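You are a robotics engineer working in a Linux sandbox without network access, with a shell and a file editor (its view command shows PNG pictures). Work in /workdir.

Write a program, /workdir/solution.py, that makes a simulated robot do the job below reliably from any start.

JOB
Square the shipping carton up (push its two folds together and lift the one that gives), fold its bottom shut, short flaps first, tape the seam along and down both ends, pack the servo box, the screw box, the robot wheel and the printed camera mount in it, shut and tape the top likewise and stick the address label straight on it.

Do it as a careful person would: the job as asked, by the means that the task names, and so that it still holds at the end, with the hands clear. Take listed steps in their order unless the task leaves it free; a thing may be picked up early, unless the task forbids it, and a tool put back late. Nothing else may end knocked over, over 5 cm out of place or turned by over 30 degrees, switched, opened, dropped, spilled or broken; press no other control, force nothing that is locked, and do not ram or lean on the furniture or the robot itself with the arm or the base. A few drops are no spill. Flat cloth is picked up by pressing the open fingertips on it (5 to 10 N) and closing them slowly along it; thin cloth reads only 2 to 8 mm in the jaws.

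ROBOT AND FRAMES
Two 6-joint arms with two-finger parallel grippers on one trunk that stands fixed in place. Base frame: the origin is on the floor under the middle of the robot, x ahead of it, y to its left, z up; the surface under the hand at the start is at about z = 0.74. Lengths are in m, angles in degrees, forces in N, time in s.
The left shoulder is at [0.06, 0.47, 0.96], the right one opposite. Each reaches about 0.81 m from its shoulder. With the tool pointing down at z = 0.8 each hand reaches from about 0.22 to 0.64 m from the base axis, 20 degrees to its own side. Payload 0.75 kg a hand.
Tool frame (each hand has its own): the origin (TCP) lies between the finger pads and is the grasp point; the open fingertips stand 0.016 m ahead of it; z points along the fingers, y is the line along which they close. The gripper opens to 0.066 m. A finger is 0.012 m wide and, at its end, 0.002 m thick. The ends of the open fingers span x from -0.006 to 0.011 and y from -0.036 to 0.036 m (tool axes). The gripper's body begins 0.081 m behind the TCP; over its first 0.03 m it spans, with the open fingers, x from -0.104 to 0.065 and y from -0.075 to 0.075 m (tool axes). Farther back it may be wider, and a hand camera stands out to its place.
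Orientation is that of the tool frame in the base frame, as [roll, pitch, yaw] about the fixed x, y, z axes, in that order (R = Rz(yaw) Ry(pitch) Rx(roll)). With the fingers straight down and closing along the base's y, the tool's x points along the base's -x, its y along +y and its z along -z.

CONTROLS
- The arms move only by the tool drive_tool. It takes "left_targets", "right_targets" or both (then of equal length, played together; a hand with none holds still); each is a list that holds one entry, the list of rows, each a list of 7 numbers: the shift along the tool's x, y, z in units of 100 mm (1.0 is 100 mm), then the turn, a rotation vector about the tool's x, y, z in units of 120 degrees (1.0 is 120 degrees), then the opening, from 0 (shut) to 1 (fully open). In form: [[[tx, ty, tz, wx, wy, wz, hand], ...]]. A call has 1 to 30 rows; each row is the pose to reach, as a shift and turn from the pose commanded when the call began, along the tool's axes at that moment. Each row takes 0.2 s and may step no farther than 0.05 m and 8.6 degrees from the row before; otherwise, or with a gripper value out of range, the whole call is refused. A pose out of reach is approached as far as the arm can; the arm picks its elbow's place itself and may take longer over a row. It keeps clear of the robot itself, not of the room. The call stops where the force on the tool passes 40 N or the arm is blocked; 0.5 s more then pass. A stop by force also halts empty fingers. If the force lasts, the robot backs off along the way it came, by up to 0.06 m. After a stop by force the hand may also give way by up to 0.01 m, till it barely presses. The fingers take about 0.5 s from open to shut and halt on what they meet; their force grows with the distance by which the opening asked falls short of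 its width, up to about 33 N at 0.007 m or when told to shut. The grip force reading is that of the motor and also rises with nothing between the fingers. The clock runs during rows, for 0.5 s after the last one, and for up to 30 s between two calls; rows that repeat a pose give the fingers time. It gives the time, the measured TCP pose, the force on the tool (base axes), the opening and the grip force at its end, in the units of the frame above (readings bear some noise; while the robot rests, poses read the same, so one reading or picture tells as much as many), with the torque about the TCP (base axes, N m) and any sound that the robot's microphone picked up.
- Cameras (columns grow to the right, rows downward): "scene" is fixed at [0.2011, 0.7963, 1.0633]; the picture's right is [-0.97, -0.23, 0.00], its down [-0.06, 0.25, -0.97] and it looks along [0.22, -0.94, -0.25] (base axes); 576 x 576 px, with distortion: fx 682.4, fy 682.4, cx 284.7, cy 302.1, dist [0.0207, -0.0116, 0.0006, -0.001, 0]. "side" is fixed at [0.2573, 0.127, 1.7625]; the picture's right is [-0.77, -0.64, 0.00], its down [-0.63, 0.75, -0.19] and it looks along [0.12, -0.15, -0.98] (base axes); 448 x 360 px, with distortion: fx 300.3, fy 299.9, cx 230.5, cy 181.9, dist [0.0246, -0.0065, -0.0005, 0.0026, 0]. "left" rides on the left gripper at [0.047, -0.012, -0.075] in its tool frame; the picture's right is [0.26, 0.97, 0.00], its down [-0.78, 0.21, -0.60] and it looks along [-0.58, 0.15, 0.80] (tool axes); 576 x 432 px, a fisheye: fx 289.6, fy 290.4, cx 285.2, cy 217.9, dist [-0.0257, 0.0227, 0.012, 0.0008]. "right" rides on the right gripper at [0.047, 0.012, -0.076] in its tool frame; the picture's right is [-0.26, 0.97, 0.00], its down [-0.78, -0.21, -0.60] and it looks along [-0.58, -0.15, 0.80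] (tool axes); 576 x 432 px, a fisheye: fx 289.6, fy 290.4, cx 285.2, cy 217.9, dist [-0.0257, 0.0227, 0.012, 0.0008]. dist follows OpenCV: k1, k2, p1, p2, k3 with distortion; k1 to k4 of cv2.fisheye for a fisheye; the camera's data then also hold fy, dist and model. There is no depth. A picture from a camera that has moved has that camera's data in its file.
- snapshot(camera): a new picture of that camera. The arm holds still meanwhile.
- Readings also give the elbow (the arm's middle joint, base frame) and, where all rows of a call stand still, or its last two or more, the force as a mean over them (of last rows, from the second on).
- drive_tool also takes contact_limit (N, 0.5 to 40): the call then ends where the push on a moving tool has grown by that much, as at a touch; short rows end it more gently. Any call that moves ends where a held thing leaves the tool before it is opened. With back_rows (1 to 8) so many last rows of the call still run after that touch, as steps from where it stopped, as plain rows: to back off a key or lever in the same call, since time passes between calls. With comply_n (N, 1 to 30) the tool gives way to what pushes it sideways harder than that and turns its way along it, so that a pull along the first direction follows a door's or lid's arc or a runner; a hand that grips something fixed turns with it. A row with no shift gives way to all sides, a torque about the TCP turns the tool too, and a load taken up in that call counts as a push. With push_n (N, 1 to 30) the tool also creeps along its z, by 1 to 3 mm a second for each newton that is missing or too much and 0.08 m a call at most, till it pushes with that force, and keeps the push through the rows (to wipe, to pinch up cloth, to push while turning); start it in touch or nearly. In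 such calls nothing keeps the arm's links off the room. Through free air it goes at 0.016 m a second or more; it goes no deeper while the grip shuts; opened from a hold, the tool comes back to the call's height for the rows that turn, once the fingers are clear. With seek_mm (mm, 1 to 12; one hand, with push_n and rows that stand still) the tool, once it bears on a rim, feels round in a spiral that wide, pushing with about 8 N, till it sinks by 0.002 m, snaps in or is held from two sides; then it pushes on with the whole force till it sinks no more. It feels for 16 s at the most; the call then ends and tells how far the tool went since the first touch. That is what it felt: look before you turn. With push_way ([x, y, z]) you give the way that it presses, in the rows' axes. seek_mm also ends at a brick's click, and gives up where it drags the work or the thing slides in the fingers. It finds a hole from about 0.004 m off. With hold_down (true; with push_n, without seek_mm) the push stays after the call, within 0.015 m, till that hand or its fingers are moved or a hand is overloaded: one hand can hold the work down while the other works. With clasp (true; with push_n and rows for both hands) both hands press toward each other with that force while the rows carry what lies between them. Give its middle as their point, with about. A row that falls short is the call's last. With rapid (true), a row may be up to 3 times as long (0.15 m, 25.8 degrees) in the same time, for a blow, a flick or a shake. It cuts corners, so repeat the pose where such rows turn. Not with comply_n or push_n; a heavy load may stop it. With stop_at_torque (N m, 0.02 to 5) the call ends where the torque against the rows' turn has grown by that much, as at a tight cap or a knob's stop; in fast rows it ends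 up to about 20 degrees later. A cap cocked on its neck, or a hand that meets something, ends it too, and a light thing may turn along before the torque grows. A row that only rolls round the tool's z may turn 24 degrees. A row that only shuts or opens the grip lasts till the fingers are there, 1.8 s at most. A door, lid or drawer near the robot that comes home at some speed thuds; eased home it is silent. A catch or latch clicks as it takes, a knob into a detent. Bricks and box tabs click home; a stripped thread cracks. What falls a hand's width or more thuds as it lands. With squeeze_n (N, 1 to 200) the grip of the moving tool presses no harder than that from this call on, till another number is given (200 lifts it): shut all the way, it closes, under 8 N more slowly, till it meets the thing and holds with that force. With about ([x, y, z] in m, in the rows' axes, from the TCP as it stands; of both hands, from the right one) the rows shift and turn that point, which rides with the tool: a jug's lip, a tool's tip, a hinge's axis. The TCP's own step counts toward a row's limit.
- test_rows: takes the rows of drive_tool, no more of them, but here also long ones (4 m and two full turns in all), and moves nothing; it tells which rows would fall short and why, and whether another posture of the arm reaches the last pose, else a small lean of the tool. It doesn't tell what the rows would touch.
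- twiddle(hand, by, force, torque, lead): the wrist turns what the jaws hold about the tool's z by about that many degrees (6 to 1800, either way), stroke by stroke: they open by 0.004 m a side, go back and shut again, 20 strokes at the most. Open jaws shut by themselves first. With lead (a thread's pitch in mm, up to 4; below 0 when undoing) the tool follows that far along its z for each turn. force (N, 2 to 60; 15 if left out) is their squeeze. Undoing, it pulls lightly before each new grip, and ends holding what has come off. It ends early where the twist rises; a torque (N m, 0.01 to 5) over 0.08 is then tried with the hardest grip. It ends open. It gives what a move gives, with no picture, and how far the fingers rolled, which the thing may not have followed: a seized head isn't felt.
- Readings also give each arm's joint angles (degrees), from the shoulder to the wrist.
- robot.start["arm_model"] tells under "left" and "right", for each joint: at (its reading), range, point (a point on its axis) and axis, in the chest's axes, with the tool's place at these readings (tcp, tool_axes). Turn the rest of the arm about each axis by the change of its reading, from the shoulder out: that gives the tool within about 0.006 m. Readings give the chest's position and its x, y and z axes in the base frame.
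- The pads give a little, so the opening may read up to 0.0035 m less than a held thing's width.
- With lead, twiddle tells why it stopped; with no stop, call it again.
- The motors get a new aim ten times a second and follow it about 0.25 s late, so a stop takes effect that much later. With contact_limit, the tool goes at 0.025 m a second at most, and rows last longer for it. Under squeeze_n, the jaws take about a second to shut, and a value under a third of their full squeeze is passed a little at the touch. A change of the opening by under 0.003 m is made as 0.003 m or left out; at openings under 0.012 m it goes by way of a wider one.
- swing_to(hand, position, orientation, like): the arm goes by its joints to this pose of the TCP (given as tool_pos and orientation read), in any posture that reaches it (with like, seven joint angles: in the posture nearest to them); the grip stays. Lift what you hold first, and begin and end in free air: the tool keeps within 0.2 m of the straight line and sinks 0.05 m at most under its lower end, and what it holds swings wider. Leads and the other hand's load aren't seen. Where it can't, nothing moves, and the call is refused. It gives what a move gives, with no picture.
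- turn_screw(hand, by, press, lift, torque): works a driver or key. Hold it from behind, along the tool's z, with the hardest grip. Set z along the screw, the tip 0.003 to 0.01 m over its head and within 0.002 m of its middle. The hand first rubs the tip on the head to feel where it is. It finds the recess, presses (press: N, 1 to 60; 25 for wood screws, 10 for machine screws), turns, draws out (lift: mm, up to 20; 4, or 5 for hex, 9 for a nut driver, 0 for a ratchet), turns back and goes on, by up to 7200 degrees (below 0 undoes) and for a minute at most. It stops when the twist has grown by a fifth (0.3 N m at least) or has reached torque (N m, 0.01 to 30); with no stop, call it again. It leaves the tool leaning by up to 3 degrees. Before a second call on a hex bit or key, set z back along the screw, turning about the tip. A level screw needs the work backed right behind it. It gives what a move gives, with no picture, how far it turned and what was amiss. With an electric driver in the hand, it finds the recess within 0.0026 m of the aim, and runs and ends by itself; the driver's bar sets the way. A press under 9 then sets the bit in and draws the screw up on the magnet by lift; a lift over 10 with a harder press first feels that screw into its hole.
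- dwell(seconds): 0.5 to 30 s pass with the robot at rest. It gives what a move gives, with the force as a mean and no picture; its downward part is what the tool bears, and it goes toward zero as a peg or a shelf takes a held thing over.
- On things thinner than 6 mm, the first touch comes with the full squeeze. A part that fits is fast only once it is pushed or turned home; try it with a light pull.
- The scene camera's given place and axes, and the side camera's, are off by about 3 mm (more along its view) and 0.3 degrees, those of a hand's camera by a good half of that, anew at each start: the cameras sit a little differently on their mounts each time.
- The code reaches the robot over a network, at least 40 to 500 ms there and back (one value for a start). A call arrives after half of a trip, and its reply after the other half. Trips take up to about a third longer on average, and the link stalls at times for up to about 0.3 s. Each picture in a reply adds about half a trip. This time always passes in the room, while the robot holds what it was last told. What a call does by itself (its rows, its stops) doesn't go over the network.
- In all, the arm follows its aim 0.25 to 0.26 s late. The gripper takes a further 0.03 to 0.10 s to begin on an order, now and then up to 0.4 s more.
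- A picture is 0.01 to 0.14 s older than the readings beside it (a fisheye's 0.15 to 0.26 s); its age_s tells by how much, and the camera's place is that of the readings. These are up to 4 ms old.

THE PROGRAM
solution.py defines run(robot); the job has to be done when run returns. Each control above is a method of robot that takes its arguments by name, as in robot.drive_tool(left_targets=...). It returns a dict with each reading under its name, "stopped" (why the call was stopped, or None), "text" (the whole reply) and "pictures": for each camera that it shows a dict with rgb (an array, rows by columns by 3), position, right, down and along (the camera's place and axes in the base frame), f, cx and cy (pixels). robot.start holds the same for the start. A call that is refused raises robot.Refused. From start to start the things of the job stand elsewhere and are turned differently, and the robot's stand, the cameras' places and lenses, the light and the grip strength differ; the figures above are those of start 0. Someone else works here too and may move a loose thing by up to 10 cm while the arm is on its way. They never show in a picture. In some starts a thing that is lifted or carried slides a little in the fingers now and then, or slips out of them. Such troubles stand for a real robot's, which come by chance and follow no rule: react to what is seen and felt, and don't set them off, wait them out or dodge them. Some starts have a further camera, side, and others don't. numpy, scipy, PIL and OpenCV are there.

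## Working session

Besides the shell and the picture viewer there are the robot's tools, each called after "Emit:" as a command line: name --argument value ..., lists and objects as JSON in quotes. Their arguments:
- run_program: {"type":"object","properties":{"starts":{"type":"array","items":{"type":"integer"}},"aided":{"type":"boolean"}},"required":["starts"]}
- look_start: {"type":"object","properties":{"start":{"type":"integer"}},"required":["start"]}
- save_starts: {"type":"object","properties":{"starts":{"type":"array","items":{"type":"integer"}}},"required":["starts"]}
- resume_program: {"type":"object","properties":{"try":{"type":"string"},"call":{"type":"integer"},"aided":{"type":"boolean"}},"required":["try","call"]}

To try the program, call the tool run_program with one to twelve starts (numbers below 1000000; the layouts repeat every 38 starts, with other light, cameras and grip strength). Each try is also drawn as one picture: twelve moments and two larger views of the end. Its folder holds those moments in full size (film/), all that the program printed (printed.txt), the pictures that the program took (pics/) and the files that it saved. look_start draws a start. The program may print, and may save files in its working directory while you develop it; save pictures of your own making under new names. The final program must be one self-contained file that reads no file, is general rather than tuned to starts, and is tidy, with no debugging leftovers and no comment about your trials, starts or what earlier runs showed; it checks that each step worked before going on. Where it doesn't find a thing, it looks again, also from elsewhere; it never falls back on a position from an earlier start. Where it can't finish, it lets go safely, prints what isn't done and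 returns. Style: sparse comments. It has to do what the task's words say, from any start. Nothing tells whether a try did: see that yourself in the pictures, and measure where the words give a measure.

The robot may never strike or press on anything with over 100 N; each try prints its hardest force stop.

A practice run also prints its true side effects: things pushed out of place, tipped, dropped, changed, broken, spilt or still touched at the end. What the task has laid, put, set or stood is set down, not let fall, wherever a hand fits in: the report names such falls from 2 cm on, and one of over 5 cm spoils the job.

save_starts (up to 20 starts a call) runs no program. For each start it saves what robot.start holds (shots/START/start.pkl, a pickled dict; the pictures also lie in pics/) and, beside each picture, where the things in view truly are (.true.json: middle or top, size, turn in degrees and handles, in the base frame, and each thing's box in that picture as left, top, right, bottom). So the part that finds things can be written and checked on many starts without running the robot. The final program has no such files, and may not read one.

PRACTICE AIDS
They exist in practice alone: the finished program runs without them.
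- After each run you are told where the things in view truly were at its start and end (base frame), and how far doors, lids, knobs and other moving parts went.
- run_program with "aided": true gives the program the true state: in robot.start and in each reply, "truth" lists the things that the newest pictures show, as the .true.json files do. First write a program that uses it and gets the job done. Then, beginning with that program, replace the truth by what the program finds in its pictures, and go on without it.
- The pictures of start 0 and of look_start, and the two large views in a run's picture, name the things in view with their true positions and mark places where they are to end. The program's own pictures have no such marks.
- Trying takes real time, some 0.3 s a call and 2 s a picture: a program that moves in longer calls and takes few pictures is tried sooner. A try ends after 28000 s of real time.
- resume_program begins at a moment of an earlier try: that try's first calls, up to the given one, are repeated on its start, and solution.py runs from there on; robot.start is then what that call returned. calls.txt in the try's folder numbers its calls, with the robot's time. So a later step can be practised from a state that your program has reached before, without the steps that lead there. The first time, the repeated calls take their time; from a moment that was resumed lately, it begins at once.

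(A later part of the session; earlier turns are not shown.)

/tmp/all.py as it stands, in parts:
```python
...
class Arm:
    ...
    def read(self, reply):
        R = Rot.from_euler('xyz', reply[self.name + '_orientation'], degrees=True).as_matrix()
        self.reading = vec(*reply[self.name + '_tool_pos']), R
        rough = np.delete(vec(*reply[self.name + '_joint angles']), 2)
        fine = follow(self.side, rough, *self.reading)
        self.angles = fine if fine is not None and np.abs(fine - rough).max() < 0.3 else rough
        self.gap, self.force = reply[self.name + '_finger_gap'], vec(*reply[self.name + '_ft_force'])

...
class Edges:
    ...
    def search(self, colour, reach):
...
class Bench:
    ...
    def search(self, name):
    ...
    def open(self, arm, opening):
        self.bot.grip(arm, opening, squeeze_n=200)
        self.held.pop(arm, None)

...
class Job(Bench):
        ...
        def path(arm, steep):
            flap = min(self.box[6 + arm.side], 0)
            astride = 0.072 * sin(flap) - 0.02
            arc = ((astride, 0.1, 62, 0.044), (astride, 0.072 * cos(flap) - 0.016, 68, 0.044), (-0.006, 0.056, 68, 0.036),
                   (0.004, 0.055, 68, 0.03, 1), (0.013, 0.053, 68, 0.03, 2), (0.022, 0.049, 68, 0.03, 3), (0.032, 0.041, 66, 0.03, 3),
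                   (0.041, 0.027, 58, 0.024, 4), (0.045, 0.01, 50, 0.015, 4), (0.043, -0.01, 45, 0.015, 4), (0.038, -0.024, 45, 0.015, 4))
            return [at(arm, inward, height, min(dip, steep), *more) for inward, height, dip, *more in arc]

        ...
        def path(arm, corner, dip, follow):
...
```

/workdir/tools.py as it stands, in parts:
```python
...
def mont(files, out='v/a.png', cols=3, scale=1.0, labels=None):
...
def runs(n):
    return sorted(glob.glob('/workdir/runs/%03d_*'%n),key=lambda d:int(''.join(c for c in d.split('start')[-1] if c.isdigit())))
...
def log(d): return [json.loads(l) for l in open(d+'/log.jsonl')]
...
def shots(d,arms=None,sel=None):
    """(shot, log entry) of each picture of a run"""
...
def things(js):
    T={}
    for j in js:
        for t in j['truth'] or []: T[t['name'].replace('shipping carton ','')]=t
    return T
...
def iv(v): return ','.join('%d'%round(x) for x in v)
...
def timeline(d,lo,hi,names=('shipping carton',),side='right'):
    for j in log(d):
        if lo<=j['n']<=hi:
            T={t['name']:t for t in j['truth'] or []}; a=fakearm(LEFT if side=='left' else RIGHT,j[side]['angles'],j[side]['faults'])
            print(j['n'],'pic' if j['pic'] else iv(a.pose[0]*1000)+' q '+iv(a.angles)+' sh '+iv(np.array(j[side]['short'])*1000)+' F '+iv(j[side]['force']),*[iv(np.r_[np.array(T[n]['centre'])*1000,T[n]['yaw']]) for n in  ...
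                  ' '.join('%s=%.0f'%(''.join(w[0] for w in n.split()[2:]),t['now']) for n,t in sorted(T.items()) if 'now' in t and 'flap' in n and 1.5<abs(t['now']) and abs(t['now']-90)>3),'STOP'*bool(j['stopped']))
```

```bash
cd /workdir && cat src/dbg.py src/main_dev.py tools.py s.sh sm.py ck.py b.sh mk.sh; ls runs | tail -30
```

```text
import json as _json, pickle as _pickle, os as _os, time as _time
np.set_printoptions(precision=4, suppress=True, linewidth=200)
_init, _take = Robot.__init__, Robot.take


class _Api:
    def __init__(self, robot, bot):
        self._r, self._bot = robot, bot

    def __getattr__(self, name):
        return getattr(self._r, name)

    def snapshot(self, camera):
        reply = self._r.snapshot(camera=camera)
        _note(self._bot, reply)
        return reply


def _note(self, reply):
    self.last.update({k: v for k, v in reply.items() if k != 'pictures'})
    self.calls += 1
    with open('log.jsonl', 'a') as f:
        f.write(_json.dumps({'n': self.calls, 't': self.last['time_s'], 'heard': self.heard.strip(), 'stopped': reply.get('stopped'), 'truth': reply.get('truth'), 'pic': list(reply.get('pictures') or ()),
                             'white': {a.name: list(map(float, a.white)) for a in self.arms if a.white is not None}, 'tag': getattr(self, 'tag', ''),
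                             **{a.name: {'angles': a.angles.tolist(), 'faults': a.faults.tolist(), 'aim': a.aim.tolist(), 'short': a.short.tolist(), 'gap': a.gap, 'force': a.force.tolist(), 'grip': self.last[a.name + '_gripper_force']} for a in self.arms}}) + '\n')


def _start(self, robot):
    self.last, self.calls = {k: v for k, v in robot.start.items() if k != 'pictures'}, 0
    _init(self, robot)
    self.api = _Api(robot, self)
    self.loud = 0
    global BOT
    BOT = self


def _keep(self, reply):
    r = _take(self, reply)
    _note(self, reply)
    if reply.get('stopped'): say('STOP', str(reply['stopped'])[:90])
    elif re.search('reach|short|clear', reply['text']): say('SHORT', *[l[:200] for l in reply['text'].split('\n') if re.search('reach|short|clear', l)])
    return r


Robot.__init__, Robot.take = _start, _keep


def truth(cams=()):
    for c in cams:
        BOT.api.snapshot(camera=c)
    return {t['name'].replace('shipping carton ', ''): t for t in BOT.last.get('truth') or []}


def say(*a):
    with open('say.txt', 'a') as f:
        print('%.0f #%d' % (BOT.last['time_s'], BOT.calls), *a, file=f)


def mm(v):
    return (np.asarray(v) * 1000).round().astype(int)


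def mark(job, name):
    arms = {a.name: dict(vars(a)) for a in job.arms}
    own = {k: v for k, v in vars(job).items() if k not in ('bot', 'left', 'right', 'arms', 'held')}
    _pickle.dump((arms, own, BOT.calls, BOT.last), open('ck_%s.pkl' % name, 'wb'))
    say('MARK', name)


def restore(job, path):
    arms, own, BOT.calls, BOT.last = _pickle.load(open(path, 'rb'))
    for a in job.arms:
        vars(a).update(arms[a.name])
    vars(job).update(own)


def state():
    T = truth()
    c = T.get('shipping carton')
    return (c and '(%s %.0f)' % (iv(np.array(c['centre']) * 1000), c['yaw']), ' '.join('%s=%.0f' % (''.join(w[0] for w in k.split()), t['now']) for k, t in sorted(T.items()) if 'now' in t and abs(t['now']) > 1.5 and k not in ('back wall', 'right wall')))


def hands(tag=''):
    c, parts = state()
    say(tag, *('%s %s F %s g%.0f' % (a.name[0], iv(a.short * 1000), iv(a.force), a.gap * 1000) for a in getattr(BOT, 'moved', BOT.arms)[-1 if BOT.loud == 1 else 0:]),
        *((c, parts) if (c, parts) != getattr(BOT, 'said', 0) else ()), BOT.heard.strip()[7:])
    BOT.said = c, parts


def iv(v):
    return ','.join('%d' % round(x) for x in v)


def _wrap(cls, name, after=None):
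    old = getattr(cls, name)
    def new(self, *a, **k):
        r = old(self, *a, **k)
        say(name, *(after(self, r, *a) if after else ()))
        return r
    setattr(cls, name, new)


_best_fit = best_fit
def best_fit(*a, **k):
    f = _best_fit(*a, **k)
    say('fit', iv(f.x * np.r_[1000, 1000, np.ones(len(f.x) - 2)]), 'share %.2f' % f.share, *state())
    return f


_move = Robot.move
def _moved(self, ways, *a, **k):
    r = _move(self, ways, *a, **k)
    self.moved = list(ways)
    if self.heard.strip() and not self.loud: say('~', self.heard.strip()[7:], gun_state(JOB).split('ro')[-1])
    if getattr(self, 'loud', False) and not k.get('spin') == 8: hands('')
    return r
Robot.move = _moved


def stages(job, todo, ck=None):
    import traceback
    if ck: restore(job, '/workdir/runs/%s/ck_%s.pkl' % ck)
    for name, step in todo:
        for k in range(TRIES):
            try:
                step()
                mark(job, name)
                break
            except Exception as e:
                say('FAILED', repr(e), *[l.strip() for l in traceback.format_exc().split('\n') if 'line' in l][-4:] * (not isinstance(e, Failed) or 'reach [' in repr(e)))
                if k + 1 < TRIES and isinstance(e, Failed): job.let_go()
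                else: return print('FAILED', repr(e))
    job.let_go()


TRIES = 3


def true_rim(job):
    top, u, w = job.rim(); c = truth().get('shipping carton')
    if not c: return top, u, w
    u = heading(c['yaw']) * np.sign(heading(c['yaw']) @ u); w = np.cross(Z, u); f = np.array(c['centre'])
    return f + w * 0.0769 * np.sign((top - f) @ w) + TALL / 2 * Z, u, w


def gun_state(job):
    from scipy.optimize import least_squares
    g = truth().get('red tape gun')
    if not g or not job.right.weight: return ''
    p, R = job.right.pose
    c, h, H = np.array(g['centre']), np.array(g['handles'][0]), np.column_stack([Z, Y, -X])
    def held(x):
        G = R @ turn(Y, x[2]) @ turn(X, x[3]) @ H
        return p - G @ (GUN_GRIP + vec(x[0], 0, x[1])) + R[:, 1] * x[4], G
    def res(x):
        o, G = held(x)
        return np.r_[(o - c) / 0.001, (o + G @ vec(-0.094, -0.018, 0) - h) / 0.001, x / vec(0.02, 0.02, 20, 20, 0.003)]
    G = held(least_squares(res, np.zeros(5), x_scale=[0.01, 0.01, 5, 5, 0.01]).x)[1]
    ro = c + G @ vec(0.141, -0.05, 0); top, u, w = true_rim(job); B = np.column_stack([u, w, Z]); g = B.T @ G
    return 'n %s/%s ro %s phi %.0f/%.0f' % (iv(R.T @ (ro - p) * 1000), iv(job.right.nose * 1000), iv((ro - top - 0.003 * Z) @ B * 1000), math.degrees(math.atan2(-g[2, 0], -g[0, 0])), math.degrees(math.asin(g[2, 2])))


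_hands = hands
def hands(tag=''):
    _hands(tag + ' ' + (gun_state(JOB) if 'JOB' in globals() else ''))
_jinit = Job.__init__
def _jstart(self, robot):
    _jinit(self, robot)
    global JOB
    JOB = self
Job.__init__ = _jstart
for _n in ('fold_short', 'crease', 'fold_long', 'hold_shut', 'take_gun', 'lay_gun', 'tape', 'stand', 'spread', 'tip_over'):
    _wrap(Job, _n, lambda s, r, *a: state())
_wrap(Job, 'lower', lambda s, r, *a: (a[0], r, iv(s.right.short * 1000), iv(s.box * np.r_[1000, 1000, np.ones(6)]), *state()))
_least = least_tape
def least_tape(*a):
    r = _least(*a); say('least_tape %.2f' % r); return r
_tape = Job.tape
def _taping(self):
    truth(['scene']); r = _tape(self); truth(['scene']); return r
Job.tape = _taping
_see_roller = Job.see_roller
def _sr(self, *a):
    r = _see_roller(self, *a)
    if not r: say('NO ROLLER', a)
    truth(['scene'] * 0)
    return r
Job.see_roller = _sr
def label_state():
    T = truth(['scene']); l, c = T.get('address label'), T.get('shipping carton')
    if not l or not c: return (l and iv(np.array(l['centre']) * 1000),)
    top, u, w = true_rim(JOB)
    return 'label', iv((np.array(l['centre']) - top) @ np.column_stack([u, w, Z]) * 1000), 'yaw %.0f' % wrap(l['yaw'] - c['yaw'] - 90, 180), l['foot_top_z']
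for _n in ('take_label', 'lay_label', 'smooth_label'):
    _wrap(Job, _n, lambda s, r, *a: (r, *label_state()))
for _n in ('bend', 'drag', 'nudge', 'search'):
    _wrap(Job, _n, lambda s, r, *a: ())
def item_state(s, r, arm, name, grasp, *a):
    t = truth().get(name.replace('camera', 'printed camera'))
    return arm.name[0], name[:5], r, grasp[:2], iv(s.items[name] * (1000, 1000, 1)), t and iv(np.array(t['centre']) * 1000)
for _n in ('pick', 'shift'):
    _wrap(Job, _n, item_state)
import cv2, numpy as np, json, pickle, glob, os, sys
open('/tmp/all.py','w').write(''.join(open(_f).read() for _f in ['/workdir/src/%s.py'%n for n in 'kin cam bot see shapes scene room plan'.split()]+sorted(glob.glob('/workdir/src/job*.py'))))
exec(compile(open('/tmp/all.py').read(),'/tmp/all.py','exec'))
np.set_printoptions(precision=4, suppress=True, linewidth=200)
def mm(v): return (np.asarray(v)*1000).round().astype(int)
def mont(files, out='v/a.png', cols=3, scale=1.0, labels=None):
    ims=[cv2.imread(f) if isinstance(f,str) else f for f in files]
    ims=[cv2.resize(i,None,fx=scale,fy=scale,interpolation=cv2.INTER_CUBIC if scale>1 else cv2.INTER_AREA) if scale!=1 else i.copy() for i in ims]
    h=max(i.shape[0] for i in ims); w=max(i.shape[1] for i in ims)
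    rows=(len(ims)+cols-1)//cols
    M=np.zeros((rows*h,cols*w,3),np.uint8)
    for k,i in enumerate(ims):
        if labels: cv2.putText(i,str(labels[k]),(4,16),cv2.FONT_HERSHEY_SIMPLEX,0.5,(0,255,255),1)
        M[(k//cols)*h:(k//cols)*h+i.shape[0],(k%cols)*w:(k%cols)*w+i.shape[1]]=i
    cv2.imwrite(out,M)
def loadpic(f):
    j=json.load(open(f[:-4]+'.json')); j['rgb']=cv2.imread(f)[...,::-1].copy(); return j
def runs(n):
    return sorted(glob.glob('/workdir/runs/%03d_*'%n),key=lambda d:int(''.join(c for c in d.split('start')[-1] if c.isdigit())))
def last(): return max(int(os.path.basename(d).split('_')[0]) for d in glob.glob('/workdir/runs/*'))
def log(d): return [json.loads(l) for l in open(d+'/log.jsonl')]
def fakearm(side,angles=None,faults=None):
    a=Arm.__new__(Arm); a.side=side; a.name='left' if side==LEFT else 'right'; a.faults=np.zeros(15) if faults is None else np.r_[faults,np.zeros(3)][:15]; a.angles=None if angles is None else np.array(angles); return a
def picfiles(d): return [f for f in sorted(glob.glob(d+'/pics/*.png'),key=lambda f:int(os.path.basename(f).split('_')[0])) if not os.path.basename(f).startswith('000')]
def shots(d,arms=None,sel=None):
    """(shot, log entry) of each picture of a run"""
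    L=[j for j in log(d) if j['pic']]; F=picfiles(d); F=F[len(F)-len(L):]; out=[]; white={}
    for k,(f,j) in enumerate(zip(F,L)):
        if sel is not None and k not in sel and k-len(L) not in sel: continue
        n=j['pic'][0]; a=None
        if n in ('left','right'):
            a=arms[n] if arms else fakearm(LEFT if n=='left' else RIGHT,faults=j[n]['faults']); a.angles=np.array(j[n]['angles'])
        s=Shot(loadpic(f),j.get('white',{}).get(n) and np.array(j['white'][n]),a); s.file=f; out.append((s,j))
    return out
def things(js):
    T={}
    for j in js:
        for t in j['truth'] or []: T[t['name'].replace('shipping carton ','')]=t
    return T
def pics(d,cams=('',),out='v/a.png',cols=4,scale=0.7,sel=None,crop=None):
    f=[x for x in picfiles(d) if any(c in os.path.basename(x) for c in cams)]
    if sel is not None: f=f[sel] if isinstance(sel,slice) else [f[i] for i in sel]
    ims=[cv2.imread(x) for x in f]
    if crop: ims=[i[crop[1]:crop[3],crop[0]:crop[2]] for i in ims]
    mont(ims,out,cols,scale,[os.path.basename(x)[:-4] for x in f]); print(d,len(f))
def ik(side,p,R): return [(q.round(0),round(margin(q))) for q in inverse(side,p,R)]
def unroll(s,box,depth,pitch=0.001):
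    top=vec(box[0],box[1],TABLE+depth+TALL/2+0.003); u,w=heading(box[2]),heading(box[2]+90)
    k=np.arange(-0.2,0.2,pitch); a=np.arange(-0.07,0.07,pitch)
    line=top+np.clip(k,-0.1085,0.1085)[:,None]*u-np.maximum(np.abs(k)-0.1085,0)[:,None]*Z
    n=np.where(np.abs(k)[:,None]>0.1085,np.sign(k)[:,None]*u,Z)
    P=line[None]+a[:,None,None]*w; px=s.project(P); v=s.eye-line; face=(v*n).sum(1)/np.linalg.norm(v,axis=1)>0.1
    im=s.at(s.rgb,px)[...,::-1]*(face&s.inside(px))[...,None]
    g=(np.clip(s.at(s.a-s.b,px)/1.2,0,1)*255*face).astype(np.uint8)[...,None].repeat(3,2)
    return im.astype(np.uint8),g
def job_from(run,name):
    arms,own,_,_=pickle.load(open('/workdir/runs/%s/ck_%s.pkl'%(run,name),'rb'))
    b=Job.__new__(Job); b.left,b.right=b.arms=fakearm(LEFT),fakearm(RIGHT)
    for a in b.arms: vars(a).update(arms[a.name])
    vars(b).update(own); return b
def iv(v): return ','.join('%d'%round(x) for x in v)
def trace(d,lo,hi,side='right'):
    for j in log(d):
        if lo<=j['n']<=hi and not j['pic']:
            a=fakearm(LEFT if side=='left' else RIGHT,j[side]['angles'],j[side]['faults']); p,R=a.pose
            print(j['n'],iv(p*1000),'q',iv(a.angles),'aim',iv(j[side]['aim']),'sh',iv(np.array(j[side]['short'])*1000),'F',iv(j[side]['force']),'g%.0f'%(j[side]['gap']*1000),j['heard'][7:],j['stopped'] and 'STOP' or '')
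def guntrace(d,lo,hi):
    from scipy.optimize import least_squares
    for j in log(d):
        T=things([j]); g=T.get('red tape gun'); c0=T.get('shipping carton')
        if not(lo<=j['n']<=hi) or j['pic'] or not g or not c0: continue
        a=fakearm(RIGHT,j['right']['angles'],j['right']['faults']); p,R=a.pose
        c,h,H=np.array(g['centre']),np.array(g['handles'][0]),np.column_stack([Z,Y,-X])
        def held(x):
            G=R@turn(Y,x[2])@turn(X,x[3])@H
            return p-G@(GUN_GRIP+vec(x[0],0,x[1]))+R[:,1]*x[4],G
        def res(x):
            o,G=held(x); return np.r_[(o-c)/0.001,(o+G@vec(-0.094,-0.018,0)-h)/0.001,x/vec(0.02,0.02,20,20,0.003)]
        G=held(least_squares(res,np.zeros(5),x_scale=[0.01,0.01,5,5,0.01]).x)[1]; ro=c+G@vec(0.141,-0.05,0)
        u=heading(c0['yaw']); u=u*np.sign(-u[1]); w=np.cross(Z,u); f=np.array(c0['centre']); top=f+w*0.0769*np.sign(0.35-f[0])+(TALL/2+0.003)*Z; B=np.column_stack([u,w,Z]); gg=B.T@G
        print(j['n'],'n',iv(R.T@(ro-p)*1000),'ro',iv((ro-top)@B*1000),'phi %.0f'%math.degrees(math.atan2(-gg[2,0],-gg[0,0])),'sh',iv(np.array(j['right']['short'])@B*1000),'box',iv(f*1000),j['heard'][7:])
def wire(s,faces,col=(0,255,0),im=None):
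    im=s.rgb[...,::-1].copy() if im is None else im
    for c,a,b in faces:
        P=[c+a*t for t in np.linspace(0,1,6)]+[c+a+b*t for t in np.linspace(0,1,6)]+[c+b+a*t for t in np.linspace(1,0,6)]+[c+b*t for t in np.linspace(1,0,6)]
        cv2.polylines(im,[(s.project(np.array(P))*16).astype(np.int32)],True,col,1,cv2.LINE_AA,4)
    return im
def timeline(d,lo,hi,names=('shipping carton',),side='right'):
    for j in log(d):
        if lo<=j['n']<=hi:
            T={t['name']:t for t in j['truth'] or []}; a=fakearm(LEFT if side=='left' else RIGHT,j[side]['angles'],j[side]['faults'])
            print(j['n'],'pic' if j['pic'] else iv(a.pose[0]*1000)+' q '+iv(a.angles)+' sh '+iv(np.array(j[side]['short'])*1000)+' F '+iv(j[side]['force']),*[iv(np.r_[np.array(T[n]['centre'])*1000,T[n]['yaw']]) for n in names if n in T],
                  ' '.join('%s=%.0f'%(''.join(w[0] for w in n.split()[2:]),t['now']) for n,t in sorted(T.items()) if 'now' in t and 'flap' in n and 1.5<abs(t['now']) and abs(t['now']-90)>3),'STOP'*bool(j['stopped']))
#!/bin/bash
# s.sh RUN START [from-mark] : compact say.txt
f=/workdir/runs/$(printf %03d $1)_start$2/say.txt
if [ -n "$3" ]; then sed -n "/MARK $3\$/,\$p" $f; else cat $f; fi | sed 's/share //; s/ lbf=90//; s/ rbf=90//; s/ bbf=90//; s/ fbf=90//' | awk '{ if ($3=="~") {$1="";$2="";$3=""; printf "%s;", $0; t=1} else {if (t) print ""; t=0; print} }' | tr -s ' ' | cut -c1-${W:-260}
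import sys,re,glob,collections
from tools import runs
for d in runs(int(sys.argv[1])):
    out=[]; c=collections.Counter()
    for l in open(d+'/say.txt'):
        w=l.split()
        if len(w)<3: continue
        if w[2]=='MARK':
            out.append(w[3]+'@'+w[0]+''.join(' %s%d'%(k,v) for k,v in c.items() if v>{'tape':2,'crease':2,'fold_long':1,'fold_short':1,'lower':4,'bend':1,'STOP':1,'pick':99}.get(k,0))); c.clear()
        elif w[2] in ('tape','crease','fold_long','fold_short','STOP','SHORT','lower','bend','NO','drag','nudge','search'): c[w[2]]+=1
        elif w[2]=='FAILED': out.append(str(dict(c))+' '+' '.join(w)[:260]); c.clear()
        elif w[2]=='smooth_label': out.append(' '.join(w[5:8]))
    print(d.split('start')[-1]+':',', '.join(o for o in out if ' ' in o or o.startswith('label')))
import sys,re
d='/workdir/runs/%03d_start%s/'%(int(sys.argv[1]),sys.argv[2])
calls=[l.split() for l in open(d+'calls.txt')]
for l in open(d+'say.txt'):
    if 'MARK' in l:
        t=float(l.split()[0]); c=[k for k in calls if float(k[1])<=t+0.51]
        print(l.split()[-1],l.split()[1],c[-1][0],c[-1][1],end=' | ')
#!/bin/bash
# b.sh exp/x.py : dev build
cd /workdir; ./mk.sh kin cam bot see shapes scene room plan $(ls src/job*.py) dbg main_dev "$@"
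#!/bin/bash
# mk.sh file... : builds solution.py from parts (bare names are src/NAME.py)
cd /workdir; : > solution.py
for f in "$@"; do if [ -f "$f" ]; then cat "$f"; else cat src/$f.py; fi >> solution.py; done
python3 -m py_compile solution.py
062_start2
062_start5
063_start1
063_start2
063_start24
063_start5
064_start5
065_start5
066_start5
067_start5
068_start5
069_start5
070_start0
070_start1
070_start2
070_start3
070_start37
070_start4
070_start6
070_start7
071_start38
071_start40
071_start41
071_start45
071_start46
071_start54
071_start56
071_start60
071_start68
071_start75
```

```bash
cd /workdir && python3 sm.py 71; echo; W=200 ./s.sh 71 56 sealed | head -30; echo; W=200 ./s.sh 71 75 | tail -22
```

```text
38: square@123 drag1, folded@293 STOP4 crease5, {} 676 #458 FAILED ZeroDivisionError('division by zero') File "solution.py", line 1815, in stow File "solution.py", line 2062, in _moved File "solution.py", line 396, in move File "solution.py", line 411, in play
40: square@198 drag2, folded@346 crease3, {'search': 2} 858 #480 FAILED ZeroDivisionError('division by zero') File "solution.py", line 1815, in stow File "solution.py", line 2062, in _moved File "solution.py", line 396, in move File "solution.py", line 411, in play
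41: square@129 drag1, folded@269 crease4, sealed@500 STOP4, {} 634 #430 FAILED ZeroDivisionError('division by zero') File "solution.py", line 1815, in stow File "solution.py", line 2062, in _moved File "solution.py", line 396, in move File "solution.py", line 411, in play
45: square@231 drag1, {'STOP': 1, 'SHORT': 15} 801 #486 FAILED Failed('the servo box could not be packed'), {} 853 #512 FAILED ZeroDivisionError('division by zero') File "solution.py", line 1815, in stow File "solution.py", line 2062, in _moved File "solution.py", line 396, in move File "solution.py", line 411, in play
54: square@136 drag1, {'search': 3} 803 #512 FAILED ZeroDivisionError('division by zero') File "solution.py", line 1815, in stow File "solution.py", line 2062, in _moved File "solution.py", line 396, in move File "solution.py", line 411, in play
56: square@186 drag4, folded@308 STOP5, {'STOP': 1} 656 #401 FAILED Failed('the right hand cannot reach [ 0.56 -0.13 0.97]') File "solution.py", line 1529, in spread File "solution.py", line 1510, in bend_long File "solution.py", line 483, in travel File "solution.py", line 479, in route, {} 662 #403 FAILED Failed('the right hand cannot reach [ 0.56 -0.13 0.97]') File "solution.py", line 1529, in spread File "solution.py", line 1510, in bend_long File "solution.py", line 483, in travel File "solution.py", line 479, in route, {} 665 #405 FAILED Failed('the right hand cannot reach [ 0.56 -0.13 0.97]') File "solution.py", line 1529, in spread File "solution.py", line 1510, in bend_long File "solution.py", line 483, in travel File "solution.py", line 479, in route
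60: square@199 drag1 STOP3 bend2, folded@339 crease3, {} 723 #451 FAILED ZeroDivisionError('division by zero') File "solution.py", line 1815, in stow File "solution.py", line 2062, in _moved File "solution.py", line 396, in move File "solution.py", line 411, in play
68: square@184 drag2, folded@323 STOP2 crease3, sealed@633 tape3, {} 774 #510 FAILED ZeroDivisionError('division by zero') File "solution.py", line 1815, in stow File "solution.py", line 2062, in _moved File "solution.py", line 396, in move File "solution.py", line 411, in play
75: {'drag': 1, 'bend': 1} 154 #98 FAILED Failed('the carton is not to be seen'), {} 164 #106 FAILED Failed('the flat carton is not to be seen'), {} 174 #114 FAILED Failed('the flat carton is not to be seen')

556 #341 MARK sealed
577 #354 fit 349,-160,-82,88,85,92,88,95 0.86 (426,-147,866 98) lbf=93 lw=88
606 #370 fit 465,-185,-171,81 0.40 (508,-140,866 99) lbf=93 lw=88
608 #373 fit 477,-148,-82,93 0.57 (508,-140,866 99) lbf=93 lw=88
608 #373 tip_over (508,-140,866 99) lbf=93 lw=88
608 #373 MARK tipped
630 #386 fit 445,-145,-85,88,1,0,3,-1 0.65 (523,-137,866 95) lbf=93 lw=88
630 #386 stand (523,-137,866 95) lbf=93 lw=88
630 #386 MARK upright
642 #394 STOP stopped in row 1 (right hand): the force on the tool passed its limit at 41 N (the reading
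656 #401 fit 469,-141,-86,89,2,2,-1,-4 0.63 (549,-131,866 94) lbf=93 lw=88
656 #401 FAILED Failed('the right hand cannot reach [ 0.56 -0.13 0.97]') File "solution.py", line 1529, in spread File "solution.py", line 1510, in bend_long File "solution.py", line 483, in travel Fi
662 #403 FAILED Failed('the right hand cannot reach [ 0.56 -0.13 0.97]') File "solution.py", line 1529, in spread File "solution.py", line 1510, in bend_long File "solution.py", line 483, in travel Fi
665 #405 FAILED Failed('the right hand cannot reach [ 0.56 -0.13 0.97]') File "solution.py", line 1529, in spread File "solution.py", line 1510, in bend_long File "solution.py", line 483, in travel Fi

18 #14 MARK survey
34 #20 pick l servo True (0, 90) 386,253,107 377,255,797
42 #24 shift l servo True (0, 90) 405,320,0 391,325,754
55 #32 pick l screw True (0, 90) 456,71,37 448,77,799
63 #37 shift l screw True (0, 90) 445,200,0 437,203,756
74 #46 pick l robot True (0, 90) 332,140,0 323,141,794
79 #50 shift l robot True (0, 90) 285,320,0 276,324,751
84 #54 fit 365,-118,-5 0.93 (357,-115,742 -5) lw=2
96 #58 drag
100 #61 fit 409,2,-63 0.90 (401,5,742 -63) lw=2
148 #92 bend
152 #95 fit 382,-13,-73,82 0.33 (408,7,778 -71) lw=81
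154 #98 fit 402,-8,-72,83 0.27 (408,7,778 -71) lw=81
154 #98 FAILED Failed('the carton is not to be seen')
162 #103 fit 502,61,-159 0.30 (408,7,778 -71) lw=81
164 #106 fit 514,66,-159 0.24 (408,7,778 -71) lw=81
164 #106 FAILED Failed('the flat carton is not to be seen')
172 #111 fit 502,59,-159 0.30 (408,7,778 -71) lw=81
174 #114 fit 512,65,-159 0.25 (408,7,778 -71) lw=81
174 #114 FAILED Failed('the flat carton is not to be seen')
```

```bash
cd /workdir && W=220 ./s.sh 71 45 upright | head -60; cat src/cam.py | sed -n 1,106p
```

```text
670 #411 MARK upright
694 #424 fit 395,-137,-73,87,-31,1,-21,2 0.90 (321,-155,792 107) btf=-21 ftf=-28 lw=92
719 #437 fit 394,-136,-73,87,-36,1,-42,2 0.92 (321,-154,792 107) btf=-38 ftf=-34 lw=92
719 #437 spread (321,-154,792 107) btf=-38 ftf=-34 lw=92
734 #445 pick l servo True (0, 90) 273,182,1 275,183,794
743 #450 shift l servo True (0, 90) 275,40,60 275,37,754
759 #458 STOP stopped in row 1 (right hand): the force on the tool passed its limit at 51 N (the reading
764 #462 pick r servo False (0, 90) 274,36,60 346,23,754
764 #462 spread (321,-154,792 107) btf=-38 ftf=-34
768 #465 pick r servo False (0, 90) 344,20,67 346,23,754
768 #465 spread (321,-154,792 107) btf=-38 ftf=-34
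774 #467 SHORT left hand out of reach, approached as far as the arm can: row 17 (row 17: the arm would meet the other arm; short by 0.011 m and 3.0 degrees)
775 #469 SHORT left hand out of reach, approached as far as the arm can: row 1 (row 1: the arm would meet the other arm; short by 0.037 m and 1.0 degrees)
776 #470 SHORT left hand out of reach, approached as far as the arm can: row 1 (row 1: the arm would meet the other arm; short by 0.042 m and 1.0 degrees)
777 #471 SHORT left hand out of reach, approached as far as the arm can: row 1 (row 1: the arm would meet the other arm; short by 0.044 m and 1.0 degrees)
778 #472 SHORT left hand out of reach, approached as far as the arm can: row 1 (row 1: the arm would meet the other arm; short by 0.046 m and 1.0 degrees)
779 #473 SHORT left hand out of reach, approached as far as the arm can: row 1 (row 1: the arm would meet the other arm; short by 0.044 m and 1.0 degrees)
780 #474 SHORT left hand out of reach, approached as far as the arm can: row 1 (row 1: the arm would meet the other arm; short by 0.044 m and 1.0 degrees)
780 #475 SHORT left hand out of reach, approached as far as the arm can: row 1 (row 1: the arm would meet the other arm; short by 0.04 m and 1.0 degrees)
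782 #476 SHORT left hand out of reach, approached as far as the arm can: row 1 (row 1: the arm would meet the other arm; short by 0.044 m and 1.0 degrees)
784 #477 SHORT left hand out of reach, approached as far as the arm can: row 1 (row 1: the arm would meet the other arm; short by 0.043 m and 1.0 degrees)
784 #477 pick l servo False (0, 114) 344,22,68 346,23,754
784 #477 shift l servo False (0, 114) 344,22,68 346,23,754
784 #478 SHORT left hand out of reach, approached as far as the arm can: row 1 (row 1: the arm would meet the other arm; short by 0.038 m and 1.0 degrees)
784 #478 spread (326,-160,792 107) btf=-38 ftf=-34
792 #480 SHORT left hand out of reach, approached as far as the arm can: row 16 (row 16: the arm would meet the other arm; short by 0.006 m and 2.0 degrees)
792 #481 pick l servo False (0, 114) 336,36,158 346,23,754
792 #481 shift l servo False (0, 114) 336,36,158 346,23,754
793 #482 SHORT left hand out of reach, approached as far as the arm can: row 1 (row 1: the arm would meet the other arm; short by 0.035 m and 4.0 degrees)
793 #482 spread (326,-160,792 107) btf=-38 ftf=-34
799 #484 SHORT left hand out of reach, approached as far as the arm can: row 8 (row 8: the arm would meet the other arm; short by 0.022 m and 2.0 degrees)
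799 #485 pick l servo False (180, 66) 344,20,248 346,23,754
799 #485 shift l servo False (180, 66) 344,20,248 346,23,754
801 #486 SHORT left hand out of reach, approached as far as the arm can: row 1 (row 1: the arm would meet the other arm; short by 0.042 m and 3.0 degrees)
801 #486 FAILED Failed('the servo box could not be packed')
807 #488 spread (326,-160,792 107) btf=-38 ftf=-34 lw=92
822 #497 pick l servo True (180, 114) 343,22,248 344,24,795
830 #502 shift l servo True (180, 114) 275,40,210 275,41,754
846 #510 pick r servo True (180, 90) 275,40,209 276,43,791
853 #512 FAILED ZeroDivisionError('division by zero') File "solution.py", line 1815, in stow File "solution.py", line 2062, in _moved File "solution.py", line 396, in move File "solution.py", line 411, in play


# ----------------------------------------------------------------- cameras

def ramp(x, low, high):
    return np.clip((x - low) / (high - low), 0, 1)


COLOURS = {
    'card': lambda a, b, v: (ramp(0.58 * a - 0.81 * b, 0.12, 0.24) * ramp(0.81 * a + 0.7 * b, 0.12, 0.06)
                             * ramp(a + 0.25 * b, -0.02, 0.04) * ramp(v, -2.3, -1.9)),
    'blue': lambda a, b, v: ramp(b - a, 0.25, 0.55) * ramp(b, 0.1, 0.25) * ramp(v, -1.6, -1.2),
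    'green': lambda a, b, v: ramp(np.minimum(-a, -b), 0.12, 0.3) * ramp(v, -2.2, -1.8),
    'yellow': lambda a, b, v: ramp(-b, 0.5, 0.8) * ramp(a + 0.03 * b, 0.24, 0.17) * ramp(a, -0.1, 0.0) * ramp(v, -1.6, -1.2),
    'orange': lambda a, b, v: ramp(-b, 0.4, 0.6) * ramp(a, 0.26, 0.36) * ramp(v, -1.8, -1.3),
    'tape': lambda a, b, v: ramp(a - b, 0.62, 0.82) * ramp(a, 0.18, 0.28) * ramp(-b, 0.25, 0.4),
    'red': lambda a, b, v: ramp(a, 0.5, 0.7) * ramp(b + 0.2 * a, -0.14, -0.04) * ramp(v, -2.0, -1.5),
    'dark': lambda a, b, v: ramp(v, -0.55, -0.85) * ramp(np.hypot(a, b) + 0.08 * v, 0.16, 0.08),
    'slate': lambda a, b, v: ramp(v, -0.5, -0.8) * ramp(a, 0.1, 0.02) * ramp(b, -0.1, -0.02) * ramp(b - a, 0.75, 0.55),
    'pale': lambda a, b, v: ramp(v, -0.55, -0.3) * ramp(np.hypot(a, b), 0.22, 0.12),
}


class Shot:
    """A picture with its camera, its colours measured against the pale table top."""

    def __init__(self, pic, white=None, arm=None):
        self.rgb, self.arm, self.fingers = np.asarray(pic['rgb']), arm, None
        self.eye = vec(*pic['position'])
        self.axes = Rot.from_matrix(np.column_stack([pic['right'], pic['down'], pic['along']])).as_matrix()
        self.f, self.c = vec(pic['f'], pic.get('fy', pic['f'])), vec(pic['cx'], pic['cy'])
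        self.fisheye = pic.get('model') == 'fisheye'
        self.k = np.r_[np.ravel(pic.get('dist', ())), np.zeros(5)][:5]
        if arm:
            self.angles = arm.angles
            p, R = forward(arm.side, arm.angles)
            self.mount = R.T @ (self.eye - p), R.T @ self.axes
            self.place(arm.faults)
        self.log = np.log(cv2.GaussianBlur(self.rgb.astype(np.float32), (0, 0), 0.7) + 4)
        self.balance(white)
        self.maps = {}

    def place(self, faults):
        p, R = forward(self.arm.side, self.angles + faults[:6])
        self.eye, self.axes = p + R @ (self.mount[0] + faults[6:9]) + faults[12:], R @ spun(faults[9:12]) @ self.mount[1]
        return self

    def balance(self, white):
        px = self.project(grid((0.28, 0.66), (-0.7, 0.35), 0.008))
        log = self.at(self.log, px)[self.inside(px)]
        if len(log) < 500:
            log = self.log[::4, ::4].reshape(-1, 3)
        tint = log[:, [0, 2]] - log[:, [1]]
        pale = (log[:, 2] >= np.percentile(log[:, 2], 75)) & (log.max(1) < 5.53)
        if white is not None:
            pale &= np.linalg.norm(tint - white, axis=1) < 0.1
        self.white = np.median(tint[pale], 0) if pale.sum() > 30 else vec(0.03, -0.07) if white is None else white
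        self.a, self.b = (self.log[..., i] - self.log[..., 1] - w for i, w in zip((0, 2), self.white))
        level = np.median(log[pale, 1]) if pale.sum() > 30 else np.percentile(self.log[..., 1], 85)
        self.light = self.log[..., 1] + np.maximum(np.maximum(self.a, self.b), 0) - level

    def colour(self, name):
        if name not in self.maps:
            self.maps[name] = COLOURS[name](self.a, self.b, self.light).astype(np.float32)
        return self.maps[name]

    def project(self, points):
        q, k = (points - self.eye) @ self.axes, self.k
        if self.fisheye:
            r = np.hypot(q[..., 0], q[..., 1]) + 1e-12
            t = np.minimum(np.arctan2(r, q[..., 2]), 1.45)
            return q[..., :2] * (t * np.polyval([*k[3::-1], 1], t * t) / r)[..., None] * self.f + self.c
        x, y = (np.clip(q[..., i] / np.maximum(q[..., 2], 1e-3), -1.5, 1.5) for i in (0, 1))
        r2 = x * x + y * y
        g = 1 + r2 * (k[0] + r2 * (k[1] + r2 * k[4]))
        return np.stack([x * g + 2 * k[2] * x * y + k[3] * (r2 + 2 * x * x),
                         y * g + k[2] * (r2 + 2 * y * y) + 2 * k[3] * x * y], -1) * self.f + self.c

    def rays(self, px):
        d = (px - self.c) / self.f
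        if self.fisheye:
            r = t = np.minimum(np.linalg.norm(d, axis=-1), 1.3) + 1e-12
            for _ in range(6):
                t = r / np.polyval([*self.k[3::-1], 1], t * t)
            q = np.concatenate([d * (np.sin(t) / r)[..., None], np.cos(t)[..., None]], -1)
        else:
            d = cv2.undistortPoints(d.reshape(-1, 1, 2), np.eye(3), self.k).reshape(d.shape)
            q = np.concatenate([d, np.ones(d.shape[:-1] + (1,))], -1)
        return q / np.linalg.norm(q, axis=-1, keepdims=True) @ self.axes.T

    def at(self, image, px):
        maps = px.astype(np.float32).reshape(len(px), -1, 2)
        out = cv2.remap(image, maps[..., 0], maps[..., 1], cv2.INTER_LINEAR, borderMode=cv2.BORDER_REPLICATE)
        return out.reshape(px.shape[:-1] + image.shape[2:])

    def inside(self, px):
        h, w = self.rgb.shape[:2]
        ok = (px[..., 0] > 4) & (px[..., 0] < w - 5) & (px[..., 1] > 4) & (px[..., 1] < h - 5)
        if self.fingers is not None:
            ok &= self.at(self.fingers, px) < 0.5
        return ok & (np.linalg.norm(px - self.c, axis=-1) < 310) if self.fisheye else ok


def grid(xs, ys, pitch, z=TABLE):
    x, y = np.meshgrid(np.arange(*xs, pitch), np.arange(*ys, pitch), indexing='ij')
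    return np.stack([x, y, np.full_like(x, z)], -1)
```

```bash
cd /workdir && python3 - <<'E'
from tools import *
d='runs/071_start56'
timeline(d,354,386,side='left')
print()
timeline('runs/071_start45',450,462,names=('servo box',))
E
```

```text
354 pic 426,-147,866,98 lbf=93 
355 277,-59,979 q 64,22,82,13,43,66 sh -2,1,-6 F 0,-2,4 426,-147,866,98 lbf=93 
356 279,-64,937 q 65,26,85,15,37,63 sh -3,0,-5 F 1,0,3 426,-147,866,98 lbf=93 
357 275,-64,933 q 65,26,85,15,37,63 sh 1,0,-1 F 0,0,3 426,-147,866,98 lbf=93 
358 277,-79,933 q 65,29,80,15,40,64 sh 1,1,0 F -6,15,2 428,-149,866,99 lbf=93 
359 276,-80,952 q 65,28,78,13,43,66 sh 2,1,1 F 0,4,-6 420,-152,866,99 lbf=93 
360 200,-90,986 q 75,23,80,5,44,80 sh 2,1,1 F 3,-10,-1 349,-161,913,99 lbf=93 
361 222,-86,981 q 72,23,80,7,44,76 sh 2,0,2 F -5,16,-2 364,-159,888,99 lbf=93 
362 258,-82,976 q 68,25,78,10,45,70 sh 2,1,-1 F -6,16,-2 386,-157,858,99 lbf=93 
363 290,-79,967 q 64,28,76,14,45,64 sh 4,2,-4 F -7,17,2 423,-150,854,100 lbf=93 
364 323,-73,945 q 60,31,74,17,45,59 sh 2,1,-2 F -9,16,-1 470,-144,866,99 lbf=93 
365 346,-70,932 q 58,34,72,19,44,56 sh 2,1,-7 F -9,18,5 496,-140,866,99 lbf=93 
366 362,-69,916 q 56,36,71,20,43,53 sh 0,2,-8 F -9,16,5 511,-138,866,100 lbf=93 
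367 360,-44,972 q 55,28,73,19,49,54 sh 0,1,-4 F 0,-1,-5 508,-140,866,99 lbf=93 
368 283,-39,1057 q 67,28,52,-2,83,2 sh 1,2,-3 F -5,13,-6 508,-140,866,99 lbf=93 
369 pic 508,-140,866,99 lbf=93 
370 pic 508,-140,866,99 lbf=93 
371 271,-12,1111 q 67,23,50,-2,89,2 sh 2,0,-4 F 2,-1,-6 508,-140,866,99 lbf=93 
372 pic 508,-140,866,99 lbf=93 
373 pic 508,-140,866,99 lbf=93 
374 271,-12,1112 q 67,23,50,-2,89,2 sh 2,0,-5 F 1,-2,-4 508,-140,866,99 lbf=93 
375 316,-109,931 q 81,43,79,-98,55,42 sh -3,1,-5 F 1,-2,4 508,-140,866,99 lbf=93 
376 315,-109,901 q 81,46,79,-101,55,46 sh -3,1,-5 F -1,1,4 508,-140,866,99 lbf=93 
377 313,-110,896 q 81,47,79,-101,55,47 sh 0,1,-1 F 1,-2,3 508,-140,866,99 lbf=93 
378 354,-102,894 q 76,47,79,-104,51,47 sh 0,-1,1 F -3,9,4 538,-149,866,93 lbf=93 
379 354,-103,896 q 76,47,79,-104,51,47 sh 0,1,0 F -2,10,3 538,-149,866,93 lbf=93 
380 424,-100,939 q 53,50,41,17,59,-33 sh -5,5,-30 F -6,9,15 546,-151,866,94 btf=-4 lbf=93 
381 425,-100,939 q 53,50,42,17,57,-33 sh -7,5,-30 F 9,-9,32 548,-151,866,94 btf=-5 lbf=93 
382 430,-96,939 q 53,50,42,17,57,-32 sh -11,1,-30 F 0,2,27 531,-152,866,94 btf=7 lbf=93 
383 415,-75,948 q 53,47,44,15,64,-31 sh 1,-3,19 F 9,-13,0 523,-137,866,95 lbf=93 
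384 293,-44,1066 q 66,34,40,-3,90,2 sh 3,1,11 F 0,-2,-4 523,-137,866,95 lbf=93 
385 pic 523,-137,866,95 lbf=93 
386 pic 523,-137,866,95 lbf=93 

450 301,-229,1076 q 45,-15,104,0,72,-1 sh 2,1,1 F 2,2,1 275,37,754,60 btf=-38 ftf=-34 
451 301,-229,1076 q 45,-15,104,0,72,-1 sh 2,1,1 F 0,2,-1 275,37,754,60 btf=-38 ftf=-34 
452 272,40,860 q 67,47,55,1,77,6 sh 3,0,1 F 1,1,4 275,37,754,60 btf=-38 ftf=-34 
453 pic 275,37,754,60 btf=-38 ftf=-34 
454 271,36,801 q 67,50,61,0,69,6 sh 3,1,0 F 1,2,3 314,29,754,62 btf=-38 ftf=-34 
455 275,36,799 q 67,50,60,0,69,7 sh -1,0,2 F -5,-11,2 333,26,754,63 btf=-38 ftf=-34 
456 276,37,803 q 67,50,60,1,69,6 sh -2,-1,-2 F 5,9,-5 333,26,754,63 btf=-38 ftf=-34 
457 279,42,782 q 67,52,60,0,65,7 sh -5,-6,-21 F -2,-5,24 334,28,754,62 btf=-38 ftf=-34 
458 271,47,781 q 68,52,60,0,65,7 sh 3,-10,-20 F -2,-2,2 330,32,761,62 btf=-38 ftf=-34 STOP
459 277,45,782 q 67,52,60,0,65,7 sh -6,2,-1 F 1,4,-1 333,30,754,62 btf=-38 ftf=-34 
460 284,38,774 q 66,53,61,0,64,6 sh -10,-2,-13 F 2,2,4 333,30,754,62 btf=-38 ftf=-34 
461 283,38,772 q 66,53,61,1,64,6 sh -9,-1,-11 F -1,-1,2 346,23,754,68 btf=-38 ftf=-34 
462 284,36,854 q 66,46,58,1,74,6 sh -10,0,-13 F 1,1,-6 346,23,754,68 btf=-38 ftf=-34 
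```

```bash
cd /workdir && python3 - <<'E'
from tools import *
S=[(s,j) for s,j in shots('runs/071_start75') if 92<j['n']<99]
S2=[(s,j) for s,j in shots('runs/071_start56') if 367<j['n']<374]
mont([s.file for s,j in S[:2]+S2[:4]],'v/a.png',3,0.8,[j['n'] for s,j in S[:2]+S2[:4]])
E
```

```text
(no output)
```

View /workdir/v/a.png

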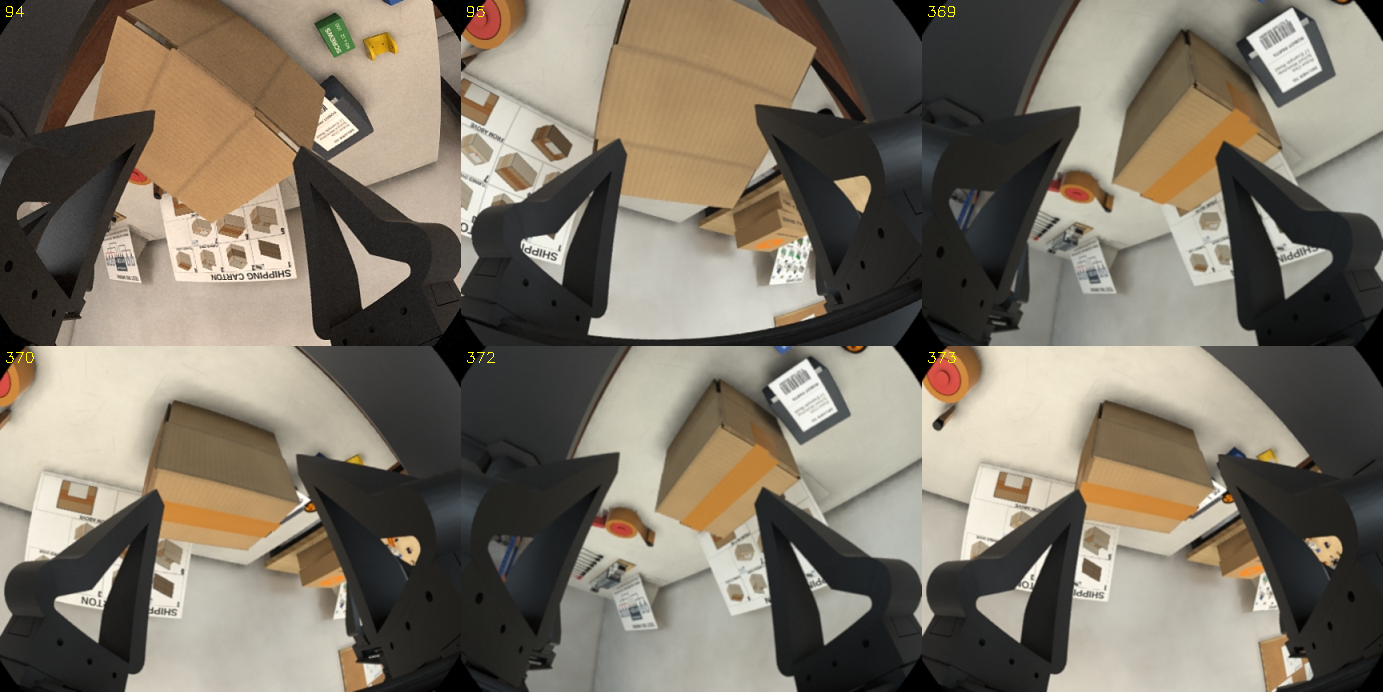

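```bash
cd /workdir && python3 - <<'E'
from tools import *
import re
for d in runs(71)+runs(70):
    say=open(d+'/say.txt').read()
    m=re.search(r'#(\d+) tip_over',say)
    if not m: continue
    n=int(m[1]); L=[j for j in log(d) if n-24<j['n']<=n]
    k=max(i for i,j in enumerate(L) if j['pic'] and not L[i-1]['pic'] and all(not x['pic'] for x in L[max(0,i-13):i]) )
    out=[]
    for j in L[k-11:k-1]:
        c=things([j]).get('shipping carton')
        out.append(iv(np.array(c['centre'])[[0,2]]*1000))
    f=[np.array(L[k-10][s]['short'])[1]*1000 for s in ('left','right')]
    print(d[-7:],' '.join(out))
E
python3 - <<'E'
import sys; sys.path.insert(0,'/workdir')
from tools import *
timeline('/workdir/runs/071_start75',62,93,side='left')
E
```

```text
start38 429,866 421,867 380,867 389,850 410,833 425,816 413,783 416,763 416,749 413,742
start40 457,866 451,867 414,850 408,827 422,808 432,789 432,767 435,749 438,743 444,742
start41 437,866 430,866 372,865 384,850 404,832 420,815 431,794 415,765 413,748 410,742
start45 430,866 422,866 373,869 381,850 403,832 419,814 431,794 409,763 408,748 408,742
start54 425,866 419,866 382,870 391,852 413,834 429,817 421,786 418,762 416,746 418,742
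start56 428,866 420,866 349,913 364,888 386,858 423,854 470,866 496,866 511,866 508,866
start60 457,867 449,866 412,849 423,837 439,818 451,798 441,770 444,753 445,742 447,742
start68 420,866 410,865 379,868 389,852 410,834 426,818 439,797 424,768 423,749 420,742
_start1 457,866 451,866 412,852 429,844 449,827 463,809 446,776 447,757 448,745 449,742
_start2 457,866 450,866 409,849 422,839 439,821 451,800 440,772 444,755 445,742 447,742
_start4 427,866 418,866 369,867 378,850 400,834 415,817 390,777 389,757 391,745 394,742
_start6 455,866 446,865 366,823 374,813 410,806 427,790 434,770 436,753 439,742 441,742
62 352,119,767 q 38,32,115,75,31,-25 sh 3,1,2 F -4,3,3 401,5,742,-63  
63 353,119,768 q 38,32,116,77,30,-26 sh 1,0,1 F 5,-4,-7 401,5,742,-63  
64 353,119,768 q 38,32,116,77,30,-26 sh 1,0,1 F 5,-5,-7 401,5,742,-63  
65 357,118,754 q 38,34,115,83,30,-32 sh -2,2,-5 F -5,4,10 401,5,742,-63  
66 357,118,754 q 38,34,115,83,30,-32 sh -2,2,-5 F -5,6,11 401,5,742,-63  
67 357,118,754 q 38,34,115,83,30,-32 sh -2,2,-5 F -5,5,11 401,5,742,-63  
68 357,118,754 q 38,34,115,83,30,-32 sh -2,2,-5 F -6,6,11 401,5,742,-63  
69 357,118,754 q 38,34,115,83,30,-32 sh -2,2,-5 F -5,6,11 401,5,742,-63  
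70 360,108,755 q 38,35,112,77,30,-25 sh 0,0,-2 F -4,4,4 401,5,742,-63  
71 360,108,755 q 39,35,112,77,30,-25 sh 0,0,-2 F -4,4,2 400,7,742,-63  
72 360,108,754 q 38,35,112,77,30,-26 sh 0,0,-1 F -6,7,6 400,8,742,-63  
73 360,108,754 q 38,35,112,77,30,-26 sh 0,0,-1 F -6,8,6 400,8,742,-63  
74 361,108,754 q 38,35,112,77,29,-26 sh 0,0,-1 F -7,10,7 400,7,743,-64  
75 361,108,754 q 38,35,112,78,30,-26 sh 0,0,-1 F -6,9,7 400,7,746,-64  
76 361,108,754 q 38,35,112,77,30,-26 sh 0,0,-1 F -7,10,7 399,7,746,-64  
77 361,108,754 q 38,35,112,77,30,-26 sh 0,0,-1 F -8,12,8 399,7,743,-64  
78 361,108,754 q 38,36,112,77,30,-25 sh -1,0,0 F -9,13,10 399,7,742,-64  
79 361,108,754 q 38,35,112,77,29,-25 sh 0,0,-1 F -9,14,10 399,7,742,-64  
80 361,108,754 q 38,35,112,77,29,-25 sh -1,0,-1 F -8,13,8 399,7,742,-64  
81 361,108,754 q 38,36,112,77,30,-25 sh -1,0,0 F -7,11,8 400,7,742,-64  
82 361,108,754 q 38,35,112,77,30,-26 sh 0,0,-1 F -6,10,6 400,7,742,-64  
83 361,108,754 q 38,35,112,77,30,-26 sh -1,0,-1 F -5,9,6 401,7,742,-63  
84 361,108,754 q 38,35,112,77,30,-26 sh -1,0,-1 F -7,8,6 401,7,742,-63  
85 361,108,754 q 38,35,112,77,30,-26 sh -1,0,-1 F -5,8,8 402,7,742,-63  
86 361,108,754 q 38,35,112,78,30,-26 sh -1,0,-1 F -4,7,6 402,6,742,-63  
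87 361,108,754 q 38,35,112,78,30,-26 sh -1,0,-1 F -5,8,8 402,6,743,-63  
88 361,108,754 q 38,35,112,78,30,-26 sh -1,0,-1 F -5,6,5 403,6,743,-63  
89 397,39,917 q 42,25,89,37,47,25 sh -2,-1,-2 F -8,10,1 420,-24,824,-63  
90 397,39,917 q 42,25,89,37,47,25 sh -2,-1,-2 F -6,9,2 420,-24,824,-63  
91 359,108,756 q 38,35,112,76,30,-25 sh 1,0,1 F -4,3,4 408,-2,799,-63 ftf=4 
92 348,133,837 q 36,20,118,61,35,-8 sh -1,1,1 F 0,0,-6 408,7,778,-71 fbf=2 ftf=2 
93 328,112,1058 q 51,4,87,2,74,-1 sh 0,-1,-4 F -2,2,-4 408,7,778,-71 fbf=2 ftf=2 
```

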